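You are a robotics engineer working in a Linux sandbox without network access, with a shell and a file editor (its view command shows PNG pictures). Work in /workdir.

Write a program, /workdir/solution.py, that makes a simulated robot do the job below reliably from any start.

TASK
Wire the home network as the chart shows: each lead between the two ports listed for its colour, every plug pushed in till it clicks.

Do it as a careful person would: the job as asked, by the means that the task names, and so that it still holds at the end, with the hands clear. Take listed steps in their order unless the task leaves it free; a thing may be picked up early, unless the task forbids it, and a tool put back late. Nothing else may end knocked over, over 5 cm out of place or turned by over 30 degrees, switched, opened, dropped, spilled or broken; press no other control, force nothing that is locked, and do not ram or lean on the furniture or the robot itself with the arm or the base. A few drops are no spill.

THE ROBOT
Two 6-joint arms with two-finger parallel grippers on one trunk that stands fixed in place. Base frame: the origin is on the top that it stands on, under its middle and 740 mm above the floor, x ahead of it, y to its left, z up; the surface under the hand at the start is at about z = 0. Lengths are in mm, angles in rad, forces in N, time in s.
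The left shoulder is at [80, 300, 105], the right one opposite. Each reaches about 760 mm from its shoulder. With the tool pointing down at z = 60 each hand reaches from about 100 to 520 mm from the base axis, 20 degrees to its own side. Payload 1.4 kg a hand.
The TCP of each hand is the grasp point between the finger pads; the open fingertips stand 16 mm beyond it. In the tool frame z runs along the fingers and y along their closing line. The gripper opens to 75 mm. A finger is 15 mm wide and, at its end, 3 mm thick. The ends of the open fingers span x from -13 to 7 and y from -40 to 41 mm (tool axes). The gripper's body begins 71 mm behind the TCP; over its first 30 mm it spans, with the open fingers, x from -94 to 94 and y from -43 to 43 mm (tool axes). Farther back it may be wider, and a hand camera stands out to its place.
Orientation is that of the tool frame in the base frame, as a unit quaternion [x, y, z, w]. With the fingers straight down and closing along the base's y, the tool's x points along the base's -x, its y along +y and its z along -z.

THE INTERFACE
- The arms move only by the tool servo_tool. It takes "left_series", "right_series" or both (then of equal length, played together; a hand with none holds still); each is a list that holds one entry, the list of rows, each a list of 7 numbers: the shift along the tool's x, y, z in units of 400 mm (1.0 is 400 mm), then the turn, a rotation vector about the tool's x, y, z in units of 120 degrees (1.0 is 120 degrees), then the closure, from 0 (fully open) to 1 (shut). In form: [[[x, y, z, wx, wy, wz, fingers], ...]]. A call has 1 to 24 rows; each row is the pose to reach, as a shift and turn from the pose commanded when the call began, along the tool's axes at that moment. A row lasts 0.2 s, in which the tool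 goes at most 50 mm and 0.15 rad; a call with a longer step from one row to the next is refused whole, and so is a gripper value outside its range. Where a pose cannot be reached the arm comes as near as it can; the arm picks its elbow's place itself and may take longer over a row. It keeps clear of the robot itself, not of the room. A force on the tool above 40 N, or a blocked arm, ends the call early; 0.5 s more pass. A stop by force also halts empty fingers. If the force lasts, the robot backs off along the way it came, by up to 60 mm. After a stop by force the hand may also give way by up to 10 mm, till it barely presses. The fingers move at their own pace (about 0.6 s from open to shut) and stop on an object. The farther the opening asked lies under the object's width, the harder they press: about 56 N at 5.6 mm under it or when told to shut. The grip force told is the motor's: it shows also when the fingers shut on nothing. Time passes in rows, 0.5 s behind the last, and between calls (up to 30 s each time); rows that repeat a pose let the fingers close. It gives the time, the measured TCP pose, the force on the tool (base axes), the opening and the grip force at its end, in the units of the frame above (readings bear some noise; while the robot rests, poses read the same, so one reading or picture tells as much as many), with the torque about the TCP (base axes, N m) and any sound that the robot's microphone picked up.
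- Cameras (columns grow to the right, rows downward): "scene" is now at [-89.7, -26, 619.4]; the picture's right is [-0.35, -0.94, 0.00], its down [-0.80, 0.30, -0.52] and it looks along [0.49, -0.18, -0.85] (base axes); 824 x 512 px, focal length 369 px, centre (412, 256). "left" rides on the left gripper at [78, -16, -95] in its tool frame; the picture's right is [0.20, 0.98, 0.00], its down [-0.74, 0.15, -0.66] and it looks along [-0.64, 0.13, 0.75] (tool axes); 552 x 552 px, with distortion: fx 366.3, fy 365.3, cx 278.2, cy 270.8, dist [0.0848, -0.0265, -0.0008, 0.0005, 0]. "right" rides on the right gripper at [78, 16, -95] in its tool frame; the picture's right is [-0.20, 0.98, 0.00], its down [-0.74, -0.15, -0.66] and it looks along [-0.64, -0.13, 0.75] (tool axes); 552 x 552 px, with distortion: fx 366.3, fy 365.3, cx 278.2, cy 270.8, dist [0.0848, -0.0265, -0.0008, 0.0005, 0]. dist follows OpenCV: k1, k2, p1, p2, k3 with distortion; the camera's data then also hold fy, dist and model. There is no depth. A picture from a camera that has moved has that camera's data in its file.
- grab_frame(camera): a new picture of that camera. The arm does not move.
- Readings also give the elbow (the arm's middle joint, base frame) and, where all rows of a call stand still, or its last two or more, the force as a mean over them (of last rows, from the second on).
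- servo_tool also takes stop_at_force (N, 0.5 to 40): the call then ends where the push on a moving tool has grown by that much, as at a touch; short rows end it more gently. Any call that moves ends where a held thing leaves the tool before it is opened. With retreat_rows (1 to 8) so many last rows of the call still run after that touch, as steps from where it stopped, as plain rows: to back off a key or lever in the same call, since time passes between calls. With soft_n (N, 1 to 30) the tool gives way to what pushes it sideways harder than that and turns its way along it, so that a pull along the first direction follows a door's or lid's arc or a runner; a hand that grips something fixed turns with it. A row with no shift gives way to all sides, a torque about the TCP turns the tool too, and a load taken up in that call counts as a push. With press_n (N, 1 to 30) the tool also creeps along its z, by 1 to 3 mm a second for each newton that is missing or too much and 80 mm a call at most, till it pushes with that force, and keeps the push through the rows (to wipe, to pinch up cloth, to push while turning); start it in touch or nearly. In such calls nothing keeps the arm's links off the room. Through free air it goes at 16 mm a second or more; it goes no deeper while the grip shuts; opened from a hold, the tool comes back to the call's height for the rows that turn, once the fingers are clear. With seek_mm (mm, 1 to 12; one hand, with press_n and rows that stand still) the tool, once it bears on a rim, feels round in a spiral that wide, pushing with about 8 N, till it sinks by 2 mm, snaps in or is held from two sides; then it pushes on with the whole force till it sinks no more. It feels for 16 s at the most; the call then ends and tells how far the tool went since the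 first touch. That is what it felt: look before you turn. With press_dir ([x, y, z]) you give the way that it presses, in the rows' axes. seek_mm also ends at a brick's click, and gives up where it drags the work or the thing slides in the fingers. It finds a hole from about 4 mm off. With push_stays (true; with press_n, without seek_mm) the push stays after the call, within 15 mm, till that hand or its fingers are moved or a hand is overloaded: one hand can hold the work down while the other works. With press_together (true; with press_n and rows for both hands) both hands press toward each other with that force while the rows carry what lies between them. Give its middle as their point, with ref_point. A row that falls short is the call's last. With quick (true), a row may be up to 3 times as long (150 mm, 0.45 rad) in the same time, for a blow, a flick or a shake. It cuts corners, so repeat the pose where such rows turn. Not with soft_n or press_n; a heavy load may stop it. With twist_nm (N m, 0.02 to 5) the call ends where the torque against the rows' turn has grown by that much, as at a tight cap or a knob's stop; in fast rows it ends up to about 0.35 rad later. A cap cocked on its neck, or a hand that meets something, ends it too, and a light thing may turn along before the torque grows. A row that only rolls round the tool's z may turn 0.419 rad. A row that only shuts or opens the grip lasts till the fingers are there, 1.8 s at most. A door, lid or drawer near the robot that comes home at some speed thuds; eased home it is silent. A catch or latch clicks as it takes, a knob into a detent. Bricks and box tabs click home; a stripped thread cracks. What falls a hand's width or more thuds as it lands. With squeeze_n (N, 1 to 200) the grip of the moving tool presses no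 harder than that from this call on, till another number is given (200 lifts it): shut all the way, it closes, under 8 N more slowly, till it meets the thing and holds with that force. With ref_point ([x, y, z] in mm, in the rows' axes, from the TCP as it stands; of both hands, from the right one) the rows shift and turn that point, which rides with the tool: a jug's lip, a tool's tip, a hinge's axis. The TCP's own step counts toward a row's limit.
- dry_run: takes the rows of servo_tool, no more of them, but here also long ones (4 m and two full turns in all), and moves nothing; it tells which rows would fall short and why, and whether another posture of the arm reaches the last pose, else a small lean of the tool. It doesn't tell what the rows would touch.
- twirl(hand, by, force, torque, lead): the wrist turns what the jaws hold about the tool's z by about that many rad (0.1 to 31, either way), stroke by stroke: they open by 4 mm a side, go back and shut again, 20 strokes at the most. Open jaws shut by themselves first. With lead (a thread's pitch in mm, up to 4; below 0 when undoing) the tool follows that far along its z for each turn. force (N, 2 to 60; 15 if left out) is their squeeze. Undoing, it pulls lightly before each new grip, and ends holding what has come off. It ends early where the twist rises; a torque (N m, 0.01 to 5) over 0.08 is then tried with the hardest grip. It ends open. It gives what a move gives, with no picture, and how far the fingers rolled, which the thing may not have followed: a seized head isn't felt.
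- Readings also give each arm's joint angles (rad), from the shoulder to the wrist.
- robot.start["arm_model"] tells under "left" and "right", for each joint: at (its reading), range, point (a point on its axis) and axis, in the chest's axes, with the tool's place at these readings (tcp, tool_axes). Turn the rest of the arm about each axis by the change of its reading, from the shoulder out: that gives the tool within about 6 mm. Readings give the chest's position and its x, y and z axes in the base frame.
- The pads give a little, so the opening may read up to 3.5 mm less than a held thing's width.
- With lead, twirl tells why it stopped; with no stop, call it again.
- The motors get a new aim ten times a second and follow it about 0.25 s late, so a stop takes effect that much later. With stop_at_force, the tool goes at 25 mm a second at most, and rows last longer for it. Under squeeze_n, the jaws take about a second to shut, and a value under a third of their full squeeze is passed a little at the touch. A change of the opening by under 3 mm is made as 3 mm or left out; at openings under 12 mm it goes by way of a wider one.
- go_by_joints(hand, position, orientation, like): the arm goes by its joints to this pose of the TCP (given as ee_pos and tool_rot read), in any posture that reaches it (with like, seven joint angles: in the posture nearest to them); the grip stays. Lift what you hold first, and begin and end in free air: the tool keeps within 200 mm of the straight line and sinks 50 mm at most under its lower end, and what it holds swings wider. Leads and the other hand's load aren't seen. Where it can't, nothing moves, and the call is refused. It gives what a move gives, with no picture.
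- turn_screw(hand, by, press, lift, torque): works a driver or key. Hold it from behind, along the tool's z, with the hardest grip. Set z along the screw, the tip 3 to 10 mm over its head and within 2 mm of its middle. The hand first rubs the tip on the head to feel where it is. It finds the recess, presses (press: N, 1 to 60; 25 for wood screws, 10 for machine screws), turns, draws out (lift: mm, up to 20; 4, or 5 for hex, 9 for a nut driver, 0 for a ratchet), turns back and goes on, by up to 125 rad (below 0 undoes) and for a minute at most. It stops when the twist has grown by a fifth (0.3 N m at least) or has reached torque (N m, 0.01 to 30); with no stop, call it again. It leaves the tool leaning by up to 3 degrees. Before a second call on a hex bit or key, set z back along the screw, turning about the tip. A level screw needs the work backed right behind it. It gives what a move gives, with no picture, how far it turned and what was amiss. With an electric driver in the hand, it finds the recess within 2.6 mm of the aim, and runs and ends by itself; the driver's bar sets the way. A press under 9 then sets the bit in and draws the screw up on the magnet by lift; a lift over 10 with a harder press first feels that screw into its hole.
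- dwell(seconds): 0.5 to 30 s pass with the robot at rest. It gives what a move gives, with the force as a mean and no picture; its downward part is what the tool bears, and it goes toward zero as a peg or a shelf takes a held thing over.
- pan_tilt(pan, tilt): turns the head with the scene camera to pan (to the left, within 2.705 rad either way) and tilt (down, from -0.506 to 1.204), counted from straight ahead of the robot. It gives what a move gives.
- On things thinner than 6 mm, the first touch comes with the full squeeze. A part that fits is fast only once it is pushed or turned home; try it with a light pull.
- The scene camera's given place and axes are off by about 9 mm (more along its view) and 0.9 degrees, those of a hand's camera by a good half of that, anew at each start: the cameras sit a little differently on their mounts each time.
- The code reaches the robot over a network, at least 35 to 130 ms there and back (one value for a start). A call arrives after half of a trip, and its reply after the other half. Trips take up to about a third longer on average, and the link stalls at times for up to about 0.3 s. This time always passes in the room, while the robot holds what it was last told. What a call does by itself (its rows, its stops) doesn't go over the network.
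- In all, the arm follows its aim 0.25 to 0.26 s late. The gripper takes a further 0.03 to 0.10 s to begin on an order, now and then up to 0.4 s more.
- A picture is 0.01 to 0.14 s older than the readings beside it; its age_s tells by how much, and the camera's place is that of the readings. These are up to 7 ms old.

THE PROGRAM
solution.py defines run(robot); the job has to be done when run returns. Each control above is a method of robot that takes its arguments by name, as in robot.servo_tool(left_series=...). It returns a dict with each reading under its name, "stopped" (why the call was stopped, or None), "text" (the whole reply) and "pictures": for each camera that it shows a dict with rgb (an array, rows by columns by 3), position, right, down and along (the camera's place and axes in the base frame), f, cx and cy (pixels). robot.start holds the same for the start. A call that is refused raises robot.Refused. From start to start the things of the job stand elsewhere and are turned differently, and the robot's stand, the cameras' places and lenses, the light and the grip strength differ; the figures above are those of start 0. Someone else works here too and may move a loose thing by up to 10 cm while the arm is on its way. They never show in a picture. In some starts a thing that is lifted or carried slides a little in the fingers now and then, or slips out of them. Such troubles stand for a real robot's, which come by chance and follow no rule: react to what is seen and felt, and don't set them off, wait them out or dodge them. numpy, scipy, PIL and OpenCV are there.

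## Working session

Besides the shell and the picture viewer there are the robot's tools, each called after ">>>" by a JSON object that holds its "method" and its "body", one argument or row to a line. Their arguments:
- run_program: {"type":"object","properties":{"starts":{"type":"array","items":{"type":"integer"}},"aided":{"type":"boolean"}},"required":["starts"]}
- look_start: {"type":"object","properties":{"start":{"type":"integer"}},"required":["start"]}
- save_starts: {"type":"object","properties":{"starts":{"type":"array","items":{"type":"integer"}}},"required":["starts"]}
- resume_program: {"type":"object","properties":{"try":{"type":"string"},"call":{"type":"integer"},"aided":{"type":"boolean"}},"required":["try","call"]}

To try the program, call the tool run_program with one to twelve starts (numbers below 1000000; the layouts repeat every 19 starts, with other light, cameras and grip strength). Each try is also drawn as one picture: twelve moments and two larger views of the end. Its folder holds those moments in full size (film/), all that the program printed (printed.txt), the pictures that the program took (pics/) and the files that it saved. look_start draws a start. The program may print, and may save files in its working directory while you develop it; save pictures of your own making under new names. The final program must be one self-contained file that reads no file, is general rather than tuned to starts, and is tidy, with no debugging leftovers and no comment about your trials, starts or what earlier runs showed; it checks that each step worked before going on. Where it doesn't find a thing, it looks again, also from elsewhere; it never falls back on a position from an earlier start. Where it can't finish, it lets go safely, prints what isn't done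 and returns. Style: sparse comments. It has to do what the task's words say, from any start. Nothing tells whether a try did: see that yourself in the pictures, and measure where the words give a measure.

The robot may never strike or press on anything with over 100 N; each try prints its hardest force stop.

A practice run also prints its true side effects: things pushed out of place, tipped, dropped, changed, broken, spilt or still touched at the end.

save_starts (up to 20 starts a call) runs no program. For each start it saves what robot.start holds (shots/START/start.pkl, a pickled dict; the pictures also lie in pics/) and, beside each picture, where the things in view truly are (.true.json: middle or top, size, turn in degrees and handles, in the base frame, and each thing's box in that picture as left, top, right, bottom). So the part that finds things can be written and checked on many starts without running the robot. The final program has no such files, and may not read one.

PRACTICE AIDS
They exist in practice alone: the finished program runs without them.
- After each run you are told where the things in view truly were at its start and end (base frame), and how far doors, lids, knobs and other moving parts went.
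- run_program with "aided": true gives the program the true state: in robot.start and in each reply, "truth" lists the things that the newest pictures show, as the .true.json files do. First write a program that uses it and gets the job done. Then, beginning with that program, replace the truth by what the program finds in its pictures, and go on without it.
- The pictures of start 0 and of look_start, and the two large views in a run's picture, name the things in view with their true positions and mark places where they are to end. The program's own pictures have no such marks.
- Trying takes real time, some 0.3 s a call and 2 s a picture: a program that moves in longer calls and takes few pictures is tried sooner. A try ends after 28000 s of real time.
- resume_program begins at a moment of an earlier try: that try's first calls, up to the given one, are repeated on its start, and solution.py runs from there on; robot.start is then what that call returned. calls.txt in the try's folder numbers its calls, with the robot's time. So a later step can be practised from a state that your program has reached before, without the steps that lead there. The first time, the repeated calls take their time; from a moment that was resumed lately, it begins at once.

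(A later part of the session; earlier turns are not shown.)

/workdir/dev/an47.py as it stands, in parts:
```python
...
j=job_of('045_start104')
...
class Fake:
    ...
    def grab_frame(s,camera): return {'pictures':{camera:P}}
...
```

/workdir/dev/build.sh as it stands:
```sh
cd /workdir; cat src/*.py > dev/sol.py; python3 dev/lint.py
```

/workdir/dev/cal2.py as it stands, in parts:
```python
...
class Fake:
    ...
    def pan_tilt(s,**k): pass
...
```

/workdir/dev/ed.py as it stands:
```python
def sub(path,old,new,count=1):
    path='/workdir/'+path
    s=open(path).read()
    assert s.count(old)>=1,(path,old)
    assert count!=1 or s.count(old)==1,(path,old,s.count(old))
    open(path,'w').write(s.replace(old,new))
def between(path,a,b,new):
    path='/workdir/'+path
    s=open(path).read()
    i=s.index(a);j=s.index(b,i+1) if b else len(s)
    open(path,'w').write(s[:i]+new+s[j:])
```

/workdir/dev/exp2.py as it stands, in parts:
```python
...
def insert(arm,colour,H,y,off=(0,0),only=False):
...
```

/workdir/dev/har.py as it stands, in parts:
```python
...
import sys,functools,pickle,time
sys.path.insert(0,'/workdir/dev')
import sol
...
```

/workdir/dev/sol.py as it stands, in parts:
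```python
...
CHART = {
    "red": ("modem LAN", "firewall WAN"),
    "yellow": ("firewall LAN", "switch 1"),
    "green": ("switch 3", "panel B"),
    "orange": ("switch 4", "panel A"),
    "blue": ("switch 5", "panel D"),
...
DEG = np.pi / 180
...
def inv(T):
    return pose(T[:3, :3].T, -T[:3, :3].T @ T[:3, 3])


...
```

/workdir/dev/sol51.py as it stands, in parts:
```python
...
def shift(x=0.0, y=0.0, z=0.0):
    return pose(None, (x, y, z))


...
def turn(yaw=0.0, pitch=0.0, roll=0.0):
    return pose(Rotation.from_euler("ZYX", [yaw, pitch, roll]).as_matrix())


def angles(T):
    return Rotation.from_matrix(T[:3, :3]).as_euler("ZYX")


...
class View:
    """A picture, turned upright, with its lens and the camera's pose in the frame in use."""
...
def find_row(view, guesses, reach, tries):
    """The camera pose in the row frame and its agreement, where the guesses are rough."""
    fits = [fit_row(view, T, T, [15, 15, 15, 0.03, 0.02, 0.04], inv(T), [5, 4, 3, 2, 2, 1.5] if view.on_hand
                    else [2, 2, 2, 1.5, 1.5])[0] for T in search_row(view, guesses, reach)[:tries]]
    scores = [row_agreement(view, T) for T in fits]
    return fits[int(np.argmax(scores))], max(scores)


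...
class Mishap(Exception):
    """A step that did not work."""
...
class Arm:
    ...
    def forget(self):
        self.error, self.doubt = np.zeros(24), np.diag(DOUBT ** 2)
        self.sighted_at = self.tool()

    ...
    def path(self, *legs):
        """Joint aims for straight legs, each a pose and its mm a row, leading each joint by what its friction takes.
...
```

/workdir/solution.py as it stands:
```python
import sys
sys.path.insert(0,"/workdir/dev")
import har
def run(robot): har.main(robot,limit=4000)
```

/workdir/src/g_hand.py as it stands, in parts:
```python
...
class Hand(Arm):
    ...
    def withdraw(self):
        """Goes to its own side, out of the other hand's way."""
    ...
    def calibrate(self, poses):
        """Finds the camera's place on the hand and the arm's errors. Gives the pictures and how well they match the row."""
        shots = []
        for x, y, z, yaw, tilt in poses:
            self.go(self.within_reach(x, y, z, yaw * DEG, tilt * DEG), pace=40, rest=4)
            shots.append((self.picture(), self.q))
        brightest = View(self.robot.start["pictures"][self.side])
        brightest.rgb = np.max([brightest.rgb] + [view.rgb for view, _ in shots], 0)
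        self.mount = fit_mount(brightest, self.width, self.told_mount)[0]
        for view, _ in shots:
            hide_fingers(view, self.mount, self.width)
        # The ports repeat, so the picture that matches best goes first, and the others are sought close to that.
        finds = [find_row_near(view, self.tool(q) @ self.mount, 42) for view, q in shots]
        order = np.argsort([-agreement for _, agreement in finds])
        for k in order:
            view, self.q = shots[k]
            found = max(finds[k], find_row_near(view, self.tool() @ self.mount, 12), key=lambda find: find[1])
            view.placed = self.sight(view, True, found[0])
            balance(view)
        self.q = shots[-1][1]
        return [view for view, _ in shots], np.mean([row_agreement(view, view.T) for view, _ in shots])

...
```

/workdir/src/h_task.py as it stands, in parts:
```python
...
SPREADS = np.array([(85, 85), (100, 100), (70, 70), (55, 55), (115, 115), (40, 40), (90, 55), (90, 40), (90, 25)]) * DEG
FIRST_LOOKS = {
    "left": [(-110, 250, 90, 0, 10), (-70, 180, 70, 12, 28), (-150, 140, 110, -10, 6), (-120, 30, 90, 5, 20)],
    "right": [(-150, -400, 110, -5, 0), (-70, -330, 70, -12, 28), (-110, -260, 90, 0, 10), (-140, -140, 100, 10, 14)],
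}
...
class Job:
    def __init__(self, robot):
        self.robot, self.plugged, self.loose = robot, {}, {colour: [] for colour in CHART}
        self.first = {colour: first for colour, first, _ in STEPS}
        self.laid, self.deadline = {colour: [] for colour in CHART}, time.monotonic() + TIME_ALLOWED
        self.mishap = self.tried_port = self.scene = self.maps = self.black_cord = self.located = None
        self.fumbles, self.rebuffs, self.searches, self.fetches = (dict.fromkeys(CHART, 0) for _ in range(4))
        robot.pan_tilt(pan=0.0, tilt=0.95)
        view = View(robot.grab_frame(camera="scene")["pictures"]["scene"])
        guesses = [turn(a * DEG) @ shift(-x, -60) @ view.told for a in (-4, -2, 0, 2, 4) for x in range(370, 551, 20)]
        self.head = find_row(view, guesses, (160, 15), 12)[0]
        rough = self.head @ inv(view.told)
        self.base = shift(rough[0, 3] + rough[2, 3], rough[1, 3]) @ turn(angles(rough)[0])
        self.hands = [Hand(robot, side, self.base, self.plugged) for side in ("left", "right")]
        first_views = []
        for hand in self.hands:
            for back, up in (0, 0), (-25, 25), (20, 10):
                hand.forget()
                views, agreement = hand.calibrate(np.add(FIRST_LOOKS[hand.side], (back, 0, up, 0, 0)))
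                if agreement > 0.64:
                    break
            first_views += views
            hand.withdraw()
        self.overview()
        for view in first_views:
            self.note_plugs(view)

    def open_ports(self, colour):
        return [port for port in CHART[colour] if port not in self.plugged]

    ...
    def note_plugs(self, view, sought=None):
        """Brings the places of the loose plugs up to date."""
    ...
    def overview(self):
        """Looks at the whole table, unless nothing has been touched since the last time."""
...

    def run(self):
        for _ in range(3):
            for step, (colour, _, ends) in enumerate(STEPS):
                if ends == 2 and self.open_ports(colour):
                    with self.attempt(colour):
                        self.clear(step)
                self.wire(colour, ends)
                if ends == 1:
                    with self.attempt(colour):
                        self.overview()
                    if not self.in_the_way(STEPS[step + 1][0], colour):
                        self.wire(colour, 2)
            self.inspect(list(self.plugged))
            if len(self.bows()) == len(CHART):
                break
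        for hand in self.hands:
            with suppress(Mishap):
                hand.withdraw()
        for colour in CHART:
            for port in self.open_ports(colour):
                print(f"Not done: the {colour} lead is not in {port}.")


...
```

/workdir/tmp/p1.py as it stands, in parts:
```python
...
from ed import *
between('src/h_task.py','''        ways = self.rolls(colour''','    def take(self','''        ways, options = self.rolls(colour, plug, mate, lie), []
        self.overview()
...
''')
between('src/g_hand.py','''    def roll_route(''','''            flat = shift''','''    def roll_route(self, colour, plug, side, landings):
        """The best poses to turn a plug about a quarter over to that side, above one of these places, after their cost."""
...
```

```bash
cd /workdir; cat src/f_arm.py; cat dev/an47.py; cat dev/mock.py; sed -n 60,110p dev/har.py
```

```text
# ---------------------------------------------------------------- an arm

# How far friction and weight hold each joint off its aim, and the joints' springs (N mm a rad).
LAG = np.array([6.5, 17, 16, 15, 15, 14]) * 1e-3
SAG = np.array([0, 2.5, 2.5, 0, 0, 0]) * 1e-3
SHAKE = LAG * [1, 1, -1, -1, 1, 1]
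STIFFNESS = np.array([80, 80, 80, 11, 11, 11]) * 1e3
OPEN = 75.0
GENTLE, SNUG, FULL = 4, 20, 200
DOWN = pose(np.diag([-1.0, 1.0, -1.0]))
# Spreads of the base's place, the joints' zeros, the tool's place and a part that changes from pose to pose.
DOUBT = np.r_[14, 8, 3, 0.005, 0.005, 0.025, [0.035] * 6, [1.0] * 3, [0.008] * 3, [1.3] * 3, [0.005] * 3]
PLAY = np.r_[[0.7] * 3, [0.003] * 3]
STRAIN = np.r_[[2.0] * 3, [0.008] * 3]
# Points of the hand, each with the distance that it must keep from the post under the shoulder.
HULL = np.array([(-25, 0, -52, 181), (96, 22, -108, 115), (-74, 0, -83, 123), (50, 0, -130, 127)])


class Mishap(Exception):
    """A step that did not work."""


def hand_pose(position, yaw=0.0, tilt=0.0):
    """The tool with its fingers leaning forward by tilt."""
    return shift(*position) @ turn(yaw, -tilt) @ DOWN


class Arm:
    """Moves the fingers to poses in the row frame, and learns from the ports where they truly are."""

    def __init__(self, robot, side, base, plugged):
        self.robot, self.side, self.base, self.plugged = robot, side, base, plugged
        self.chain = Chain(robot.start["arm_model"][side], np.array(robot.start["chest position"]))
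        self.note(robot.start)
        self.aim, self.adrift = self.q.copy(), True
        self.opening, self.squeeze, self.clicked, self.stopped = OPEN, FULL, False, False
        self.held, self.colour = None, None
        self.told_mount = inv(self.chain.forward(self.q)[0]) @ View(robot.start["pictures"][side]).told
        self.mount = self.told_mount
        self.forget()

    def forget(self):
        self.error, self.doubt = np.zeros(24), np.diag(DOUBT ** 2)
        self.sighted_at = self.tool()

    def note(self, reply):
        self.width = reply[self.side + "_width"]
        q = np.array(reply[self.side + "_joint angles"])[JOINTS]
        T, J = self.chain.forward(q)
        miss = np.array(reply[self.side + "_ee_pos"]) - T[:3, 3]
        self.q = q + J[:3].T @ np.linalg.solve(J[:3] @ J[:3].T + 1e4 * np.eye(3), miss)

    def listen(self, reply):
        self.clicked |= any(sound in str(reply.get("heard")) for sound in ("snap", "click"))

    def tool(self, q=None, error=None):
        q, e = self.q if q is None else q, self.error if error is None else error
        return twist(e[:6]) @ self.base @ self.chain.forward(q + e[6:12])[0] @ twist(e[12:18] + e[18:])

    def joints(self, tool, near=None):
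        """The readings at which the fingers are at this pose, and how far they fall short."""
        e = self.error
        T = inv(twist(e[:6]) @ self.base) @ tool @ inv(twist(e[12:18] + e[18:]))
        return self.chain.inverse(T, self.q if near is None else near, e[6:12])

    def reaches(self, tool, spare=0.04):
        """Whether the arm can take this pose, with so much to spare in its joints and clear of the robot's posts."""
        q, short = self.joints(tool, self.chain.at)
        room = np.minimum(q - self.chain.limits[:, 0], self.chain.limits[:, 1] - q).min()
        x, y, z = carry(self.chain.forward(q)[0], HULL[:, :3] * (1, np.sign(self.told_mount[1, 3]), 1)).T
        shoulder = np.linalg.norm([x - 27, y - self.chain.points[0, 1], np.maximum(z - 73, 0)], axis=0)
        return short < 0.5 and room > spare and (np.minimum(shoulder, np.hypot(x + 12, y) + 56) > HULL[:, 3]).all()

    def rows(self, aims):
        origin, closure = inv(self.chain.forward(self.aim)[0]), float(np.clip(1 - self.opening / OPEN, 0, 1))
        units = [400] * 3 + [120 * DEG] * 3
        return [[*map(float, untwist(origin @ self.chain.forward(q)[0]) / units), closure] for q in aims]

    def align(self):
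        """Tells the arm its aim outright. Rows count from that aim, which is not known after a call that fell short."""
        T = self.chain.forward(self.aim)[0]
        with suppress(self.robot.Refused):
            reply = self.robot.go_by_joints(hand=self.side, position=T[:3, 3].tolist(), like=np.insert(self.aim, 2, 0).tolist(),
                                            orientation=Rotation.from_matrix(T[:3, :3]).as_quat().tolist())
            self.note(reply)
            self.listen(reply)
            self.adrift = bool(reply["stopped"])

    def play(self, aims):
        """Sends joint aims as rows, in as many calls as they need. False if a call was stopped."""
        while aims:
            if self.adrift:
                self.align()
            aims = self.spaced(aims)
            part, aims = aims[:24], aims[24:]
            try:
                reply = self.robot.servo_tool(squeeze_n=FULL if self.opening else self.squeeze,
                                              **{self.side + "_series": [self.rows(part)]})
            except self.robot.Refused as refusal:
                raise Mishap("a move was refused") from refusal
            self.note(reply)
            self.listen(reply)
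            self.aim = part[-1]
            if reply["stopped"] or "out of reach" in reply["text"]:
                self.aim, self.adrift = self.q.copy(), True
            if reply["stopped"]:
                self.stopped = True
                return False
        return True

    def path(self, *legs):
        """Joint aims for straight legs, each a pose and its mm a row, leading each joint by what its friction takes.

        Gives the aims, and the angles that the joints should then have.
        """
        here, q = self.tool(), self.q
        lead = np.clip(self.aim - q + SAG, -LAG, LAG)
        aims, run = [], np.zeros(6)
        for target, pace in legs:
            way, spin = target[:3, 3] - here[:3, 3], untwist(inv(here) @ target)[3:]
            count = int(max(np.linalg.norm(way) / pace, np.linalg.norm(spin) / min(0.09, pace / 200))) + 1
            for k in np.arange(1, count + 1) / count:
                tool = shift(*k * way) @ here @ twist(np.r_[0, 0, 0, k * spin])
                step, short = self.joints(tool, q)
                if short > 0.5:
                    step, short = min((step, short), self.joints(tool, self.chain.at), key=lambda pair: pair[1])
                if short > (15 if k == 1 and target is legs[-1][0] else 40):
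                    raise Mishap("out of reach")
                run = np.where(run * (step - q) < 0, 0, run) + step - q
                lead = np.where(np.abs(run) > 0.002, np.sign(run) * LAG, lead)
                aims.append(np.clip(step + lead - SAG, *self.chain.limits.T))
                q = step
            here = target
        return aims, q

    def move(self, *targets, pace=30.0, rest=2, settle=False):
        """Goes through these poses. To settle, a fading shake lets the joints slip to the middle of their friction's band."""
        aims, q = self.path(*[(target, pace) for target in targets])
        if not settle:
            self.play(aims + aims[-1:] * rest)
            return
        shake = [q - SAG + SHAKE * a * (-1) ** k for k, a in enumerate(np.linspace(1.9, 0.7, 8))] + [q - SAG]
        if self.play(aims + shake) and np.linalg.norm((self.tool() - self.tool(q))[:3, 3]) > 3.5:
            self.adrift = True
            self.play(shake)

    def bearing(self, q, wrench):
        """How far the aims lie off the angles q for the held plug to press with this force and torque at its nose."""
        T, J = self.chain.forward(q + self.error[6:12])
        nose = T[:3, :3] @ self.held[:3]
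        force, torque = nose[:, :3] @ wrench[:3], nose[:, :3] @ wrench[3:]
        return J.T @ np.r_[force, np.cross(nose[:, 3], force) + torque] / STIFFNESS

    def bear_down(self, force):
        """Presses the fingertips down for a moment."""
        aims, q = self.path((shift(0, 0, -6) @ self.tool(), 4))
        T, J = self.chain.forward(q + self.error[6:12])
        push = J.T @ np.r_[0, 0, -force, np.cross(16 * T[:3, 2], (0, 0, -force))] / STIFFNESS
        self.play(aims + [aims[-1] + share * push for share in (0.4, 0.7, 1, 1, 1, 0.4)] + [q - SAG])

    def spaced(self, aims):
        """The aims with more between them where a row would be too long."""
        out, last = [], self.aim
        for q in aims:
            count, excess = 0, 1
            while excess >= 1:
                count = int(count * excess) + 1
                steps = np.linspace(last, q, count + 1)
                poses = [self.chain.forward(step)[0] for step in steps]
                rows = np.array([untwist(inv(a) @ b) for a, b in zip(poses, poses[1:])])
                excess = (np.linalg.norm(rows.reshape(-1, 2, 3), axis=-1) / (46, 0.138)).max()
            out += list(steps[1:])
            last = q
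        return out

    def allowed(self, *tools):
        """Whether the robot itself finds these poses in reach."""
        rows = self.rows([self.joints(tool, self.chain.at)[0] for tool in tools])
        with suppress(self.robot.Refused):
            return "robot's body" not in self.robot.dry_run(**{self.side + "_series": [rows]})["text"]
        return True

    def spread(self, opening):
        self.opening = opening
        self.play([self.aim] * 3)

    def shut(self, squeeze):
        self.opening, self.squeeze = 0, squeeze
        self.play([self.aim] * 5)
        for _ in range(6):
            before = self.width
            if not self.play([self.aim]) or self.width > before - 0.3:
                break

    def picture(self):
        reply = self.robot.grab_frame(camera=self.side)
        self.listen(reply)
        view = View(reply["pictures"][self.side])
        view.T = self.tool() @ self.mount
        hide_fingers(view, self.mount, self.width)
        balance(view)
        return view

    def look(self, learn=True):
        """A picture from the hand, placed by the ports where they show."""
        view = self.picture()
        view.behind_hand = view.hidden.copy()
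        for port, colour in self.plugged.items():
            hide_plug(view, colour, seat(port, shape_of(colour).nose[0]))
        clear = view.hidden.copy()
        if self.held is not None:
            hide_plug(view, self.colour, self.tool() @ self.held)
        view.placed = self.sight(view, learn)
        view.hidden = clear
        return view

    def expect(self):
        """How the errors show in the tool's pose, and the spread of that pose."""
        here = self.tool()
        keep = np.r_[np.ones(18), [np.exp(-np.linalg.norm(here[:3, 3] - self.sighted_at[:3, 3]) / 120)] * 6]
        self.error = self.error * keep
        self.doubt = self.doubt * np.outer(keep, keep) + np.diag((1 - keep ** 2) * DOUBT ** 2)
        self.sighted_at = here = self.tool()
        H = np.array([untwist(inv(here) @ self.tool(error=self.error + 1e-5 * e)) / 1e-5 for e in np.eye(24)]).T
        return H, H @ self.doubt @ H.T + np.diag(PLAY ** 2)

    def tips(self):
        """How high the fingertips are."""
        return carry(self.tool(), (5, 0, 16))[2]

    def feel_table(self):
        """Learns from the fingertips resting on the table."""
        H, spread = self.expect()
        up = self.tool()[2, :3]
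        h = np.r_[up, np.cross((5, 0, 16), up)]
        gain = self.doubt @ H.T @ h / (h @ spread @ h + 0.5)
        self.error = self.error - gain * self.tips()
        self.doubt = self.doubt - np.outer(gain, h @ H @ self.doubt)

    def sight(self, view, learn=True, start=None):
        """Sets the view's pose by the ports that it shows, and learns from that unless the arm is strained."""
        H, spread = self.expect()
        view.T = self.tool() @ self.mount
        loose = spread if learn else spread + np.diag(STRAIN ** 2)
        T, info, ports, cases = fit_row(view, view.T if start is None else start, view.T, loose, inv(self.mount),
                                        [4, 3, 2, 1.5], 13 if start is None else 4)
        if ports.sum() < max(8, 0.45 * len(ports)) or ports.sum() + cases.sum() < 24:
            return False
        if learn:
            gain = self.doubt @ H.T @ np.linalg.inv(spread)
            self.error = self.error + gain @ untwist(inv(self.tool()) @ T @ inv(self.mount))
            self.doubt = self.doubt - gain @ (spread - np.linalg.inv(info)) @ gain.T
        view.T = T
        return True
# smoke test with a fake robot that follows its aims
from mock import *
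import sol,copy
from view import pic
home=Hand.home;Hand.home=lambda self:hand_pose((*carry(self.base, (300, 345 if self.side == "left" else -345, 0))[:2], 150), 0, 12 * DEG)
j=job_of('045_start104')
print({c:[(round(s.score,2),s.middle[:2].round()) for s in j.loose[c]] for c in CHART})
Hand.home=home
P=pic('044_start38',252)
class Fake:
    Refused=ZeroDivisionError
    def grab_frame(s,camera): return {'pictures':{camera:P}}
    def dry_run(s,**k): return {'text':'ok'}
for h in j.hands: h.robot=Fake()
def play(a,aims):
    aims=a.spaced(aims);a.rows(aims);a.aim=aims[-1];a.q=aims[-1]+SAG;a.width=a.opening or W[0];return True
W=[13.4]
Arm.play=play
H=j.hands[1];P0=lying('teal',-100,-300)
H.travel(grasp_pose('teal',P0,LIGHT[0]));H.close_on('teal',P0,3,False);print(H.on_side(),H.firm(),H.bare())
H.lean_back(P0);print(H.firm(),H.latch)
H.study(raised(P0,85));print(H.latch)
import time;t=time.time();j.turn_over(H,True);print('ok',time.time()-t,H.held[:3,3])
H.held=None
W[0]=3.8
sol.cord_shift=lambda *a:np.zeros(3)
sc=j.scene
for c in 'black','teal','red','green':
  for p in None,j.loose[c][0].plug:
    j.scene=sc
    try: j.fetch(c,p,None);print('fetched',c,j.laid[c][-1][:3,3])
    except Mishap as e: print(c,e)
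import pickle,os
from trace_ import Proxy
from sol import *
def job_of(run):
    f=f'/workdir/tmp/job_{run}.pkl'
    if not os.path.exists(f):
        j=Job(Proxy(None,replay=(run,500),out='/tmp/l.pkl'));j.robot=None
        for h in j.hands: h.robot=None
        pickle.dump(j,open(f,'wb'))
    return pickle.load(open(f,'rb'))
def moved(j,x,y):
    d=shift(-x,-y)@inv(j.base)
    j.base=d@j.base
    for h in j.hands: h.base=j.base;h.error[:]=0
def empty(j):
    j.scene=1;j.maps={c:np.zeros(GRID.shape[:2],np.float32) for c in CHART};j.loose={c:[] for c in CHART}
def state(name):
    s=pickle.load(open(f'/workdir/tmp/st_{name}.pkl','rb'));j=Job.__new__(Job);j.__dict__.update(s);j.scene=1;j.mishap=None
    j.loose={c:[Sighting(*x) for x in v] for c,v in s['loose'].items()};j.hands=[]
    for d in s['hands']:
        h=Hand.__new__(Hand);h.__dict__.update(d);h.plugged=j.plugged;h.chain=Chain(s['start']['arm_model'][h.side],np.array(s['start']['chest position']));j.hands.append(h)
    return j
    watch(Arm,'play',False,after_play,False);watch(sol,'fit_plug',False,fit_note,False)
    watch(Surroundings,'fingers',False,lambda r,s,*a:'COVERED' if s.covered else '',False)
    watch(Arm,'look',False,after_look);watch(Arm,'picture',False,after_picture);watch(Arm,'align',False,lambda r,a:'REFUSED' if a.adrift else '')
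    watch(Arm,'shut',False,lambda r,a,s:'w %.1f z %.1f'%(a.width,a.tips()));watch(Arm,'bear_down',False,lambda r,a,s:'w %.1f z %.1f'%(a.width,a.tips()));watch(Hand,'pinch');watch(sol,'cord_shift',False)
    ft=Arm.feel_table
    def feel(a): z=a.tips();ft(a);say('table %.1f -> %.1f'%(z,a.tips()))
    Arm.feel_table=feel
    held=lambda r,a,*x,**k:'held '+short(turn(0,-TILT)@DOWN@shift(-5,0,-16)@a.held) if a.held is not None else ''
    watch(Hand,'pick');watch(Hand,'hover',False,lambda r,h,c,*a:robot.put(('plug',r[0].k,dict(T=r[0].T,P=r[1],colour=c,final=1))));watch(Hand,'gauge',False,held);watch(Hand,'refit',False,held);watch(sol,'latch_up',False,None,False);watch(Job,'station',False);watch(Hand,'spin');watch(Hand,'take_back',True,held);watch(Hand,'descend',False,lambda r,*a:None if r else 'LANDED',False)
    for n in('lay','plug_in','push_home'): watch(Hand,n)
    watch(Hand,'rock',False,lambda r,a,*x,**k:str(np.round((a.aim-a.q)[3]*1000))+' snap'*a.clicked)
    watch(Hand,'offset',False);watch(Hand,'lodged',False);watch(sol,'shortfall',False,lambda r,v,*a:'k=%d'%v.k)
    for n in('locate','move_plug','clear','plug_end','turn_over','inspect','mend','put_down'): watch(Job,n)
    def seen(r,job):
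        if hasattr(job.scene,'k'): return None
        job.scene.k=0;robot.put(('note','scene',dict(T=job.head,k=robot.n-1,base=job.base)));return 'k=%d'%(robot.n-2)
    watch(Job,'overview',False,seen);watch(Job,'crossed',False,lambda r,*a:'' if r else None);watch(Job,'fetch');watch(Hand,'lean_back',True,held);watch(Hand,'study',True,None,False);watch(Job,'cord',False,lambda r,j,c,*a:'%d %s %s'%(len(r)*STEP,short(r[0,:2]),short(r[-1,:2])) if j.open_ports(c) else None)
    for n in EXTRA: watch(*n)
    return robot
EXTRA=[]
def main(robot,act=None,**k):
    robot=start(robot,**k);job=None
    try:
        job=Job(robot)
        try: (act or Job.run)(job)
        except Handover:
            print('TIME LIMIT')
            for h in job.hands:
                if h.held is not None: h.let_go(h.width+10)
        job.overview()
    finally:
        if job: print('plugged',len(job.plugged),'cpu %.0f'%time.process_time(),'clock %.0f'%_t[0])
O={0:(504,1),1:(407,42),2:(445,107),3:(503,39),4:(410,146),5:(434,45),6:(441,135),7:(434,47),8:(490,113),9:(453,33),10:(457,47),11:(492,99),12:(505,85),13:(457,53),14:(484,58),15:(493,11),16:(493,58),17:(449,39),18:(494,98)}
def layout(job,among):
    o=inv(job.base)[:2,3]
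    return min(among,key=lambda k:np.linalg.norm(o-O[k]))
```

```bash
cd /workdir/dev; cat > /tmp/e1.py <<'EOF'
import sys; sys.path.insert(0,'/workdir/dev')
from ed import *
f='src/h_task.py'
between(f,'        robot.pan_tilt(pan=0.0, tilt=0.95)\n','    def open_ports(self, colour):','''        self.head = self.base = None
        self.hands = []

    def find_devices(self):
        """Finds the row in the head's picture, and by that the robot's place."""
        for pan, tilt in HEAD_LOOKS:
            self.robot.pan_tilt(pan=pan, tilt=tilt)
            view = View(self.robot.grab_frame(camera="scene")["pictures"]["scene"])
            guesses = [turn(a * DEG) @ shift(-x, -60) @ view.told for a in (-4, -2, 0, 2, 4) for x in range(370, 551, 20)]
            self.head, agreement = find_row(view, guesses, (160, 15), 12)
            if agreement > 0.57:
                break
        if agreement < 0.4:
            raise Mishap("the devices were not found")
        rough = self.head @ inv(view.told)
        self.base = shift(rough[0, 3] + rough[2, 3], rough[1, 3]) @ turn(angles(rough)[0])

    def set_up(self):
        self.find_devices()
        self.hands = [Hand(self.robot, side, self.base, self.plugged) for side in ("left", "right")]
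        first_views = []
        for hand in self.hands:
            views = []
            for back, up in (0, 0), (-25, 25), (20, 10):
                with suppress(Mishap):
                    views, agreement = hand.calibrate(np.add(FIRST_LOOKS[hand.side], (back, 0, up, 0, 0)))
                    if agreement > 0.64:
                        break
            if not views:
                raise Mishap(f"the {hand.side} hand could not get a look at the devices")
            first_views += views
            hand.withdraw()
        self.overview()
        for view in first_views:
            self.note_plugs(view)

''')
sub(f,'FIRST_LOOKS = {\n','HEAD_LOOKS = [(0.0, 0.95), (0.06, 0.9), (-0.06, 1.0), (0.0, 0.93)]\nFIRST_LOOKS = {\n')
between(f,'''        for hand in self.hands:
            with suppress(Mishap):
                hand.withdraw()
        for colour in CHART:
            for port in self.open_ports(colour):
                print''',None,'''
    def wind_up(self):
        for hand in self.hands:
            with suppress(Mishap):
                hand.withdraw()
        for colour in CHART:
            for port in self.open_ports(colour):
                print(f"Not done: the {colour} lead is not in {port}.")


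def run(robot):
    job = Job(robot)
    try:
        job.set_up()
        job.wire_all()
    except Mishap as mishap:
        print(f"Stopped: {mishap}.")
    job.wind_up()
''')
sub(f,'''    def run(self):
        for _ in range(3):''','''    def wire_all(self):
        for _ in range(3):''')
sub('src/g_hand.py','''        shots = []
        for x, y, z, yaw, tilt in poses:''','''        self.forget()
        shots = []
        for x, y, z, yaw, tilt in poses:''')
sub('dev/har.py','''        job=Job(robot)
        try: (act or Job.run)(job)''','''        job=Job(robot);job.set_up()
        try: (act or (lambda j:(j.wire_all(),j.wind_up())))(job)''')
sub('dev/mock.py',"out='/tmp/l.pkl'));j.robot=None","out='/tmp/l.pkl'));j.set_up();j.robot=None")
EOF
python /tmp/e1.py && sh build.sh && tail -45 ../src/h_task.py; mv ../tmp/job_045_start104.pkl /tmp/; time python an47.py 2>&1 | tail -30
```

```text
            if 2 - missing >= ends or self.searches[colour] > 2 or time.monotonic() > self.deadline:
                break
            self.tried_port = None
            with self.attempt(colour):
                self.plug_end(colour, setbacks)
            if self.mishap and self.tried_port:
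                self.inspect([self.tried_port])
            setbacks = 0 if self.tried_port else setbacks + 1
            if setbacks % 5 == 3:
                self.first[colour] = 1 - self.first[colour]
        self.searches[colour] = 0

    def wire_all(self):
        for _ in range(3):
            for step, (colour, _, ends) in enumerate(STEPS):
                if ends == 2 and self.open_ports(colour):
                    with self.attempt(colour):
                        self.clear(step)
                self.wire(colour, ends)
                if ends == 1:
                    with self.attempt(colour):
                        self.overview()
                    if not self.in_the_way(STEPS[step + 1][0], colour):
                        self.wire(colour, 2)
            self.inspect(list(self.plugged))
            if len(self.bows()) == len(CHART):
                break

    def wind_up(self):
        for hand in self.hands:
            with suppress(Mishap):
                hand.withdraw()
        for colour in CHART:
            for port in self.open_ports(colour):
                print(f"Not done: the {colour} lead is not in {port}.")


def run(robot):
    job = Job(robot)
    try:
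        job.set_up()
        job.wire_all()
    except Mishap as mishap:
        print(f"Stopped: {mishap}.")
    job.wind_up()
{'red': [(np.float64(1.0), array([-57., 195.])), (np.float64(1.0), array([-75., 158.]))], 'yellow': [(np.float64(1.0), array([-53., 267.])), (np.float64(0.89), array([-29., 300.]))], 'green': [(np.float64(1.0), array([-27., -97.])), (np.float64(1.0), array([-22., -57.]))], 'orange': [(np.float64(1.0), array([-52.,  94.])), (np.float64(0.97), array([-68.,  58.]))], 'blue': [(np.float64(0.87), array([-28., -21.])), (np.float64(0.84), array([-26.,  19.]))], 'pink': [(np.float64(1.0), array([ -55., -291.])), (np.float64(1.0), array([ -40., -330.])), (np.float64(0.13), array([-145., -296.]))], 'purple': [(np.float64(1.0), array([-105., -183.])), (np.float64(1.0), array([-114., -223.]))], 'teal': [(np.float64(1.0), array([ -56., -448.])), (np.float64(0.83), array([ -53., -486.]))], 'black': [(np.float64(1.0), array([-154., -350.])), (0.35, array([-181., -345.])), (np.float64(0.22), array([-152., -309.])), (np.float64(0.13), array([-34., -40.]))]}
False False 11
True [np.float64(0.1575495402018229)]
[np.float64(0.1575495402018229), np.float64(0.1575495402018229)]
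ok 0.5248041152954102 [-26.05  -0.    26.42]
fetched black [-112.   -384.      4.45]
fetched black [ -88.   -384.      4.45]
fetched teal [-132. -440.    6.]
fetched teal [-116. -424.    6.]
fetched red [-92. 256.   6.]
fetched red [-72. 244.   6.]
fetched green [-180.  -88.    6.]
fetched green [-196. -104.    6.]
real	0m42.335s
user	0m41.708s
sys	0m0.665s
```

```bash
cd /workdir/dev; cat > /tmp/e2.py <<'EOF'
import sys; sys.path.insert(0,'/workdir/dev')
from ed import *
f='src/h_task.py'
sub(f,'''    def set_up(self):
        self.find_devices()
        self.hands = [Hand(self.robot, side, self.base, self.plugged) for side in ("left", "right")]
        first_views = []
        for hand in self.hands:
            views = []
            for back, up in (0, 0), (-25, 25), (20, 10):
                with suppress(Mishap):
                    views, agreement = hand.calibrate(np.add(FIRST_LOOKS[hand.side], (back, 0, up, 0, 0)))
                    if agreement > 0.64:
                        break
''','''    def set_up(self):
        self.find_devices()
        self.hands = [Hand(self.robot, side, self.base, self.plugged) for side in ("left", "right")]
        first_views = []
        for hand in self.hands:
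            for back, up in (0, 0), (-25, 25), (20, 10):
                views = []
                with suppress(Mishap):
                    views, agreement = hand.calibrate(np.add(FIRST_LOOKS[hand.side], (back, 0, up, 0, 0)))
                    if agreement > 0.64:
                        break
''')
EOF
python /tmp/e2.py && sh build.sh && rm ../tmp/job_045_start104.pkl && python an47.py 2>&1 | tail -4; cd ..; cp -r src dev/src_old17; cp dev/sol.py solution.py; wc solution.py; grep -n "open(\|pickle\|import " solution.py; grep -n "print(" solution.py; python -c "import solution"
```

```text
fetched red [-92. 256.   6.]
fetched red [-72. 244.   6.]
fetched green [-180.  -88.    6.]
fetched green [-196. -104.    6.]
  2396  15429 118450 solution.py
7:import time
8:from contextlib import contextmanager, suppress
10:import cv2
11:import numpy as np
12:from scipy.ndimage import gaussian_filter1d
13:from scipy.spatial.transform import Rotation
2386:                print(f"Not done: the {colour} lead is not in {port}.")
2395:        print(f"Stopped: {mishap}.")
```

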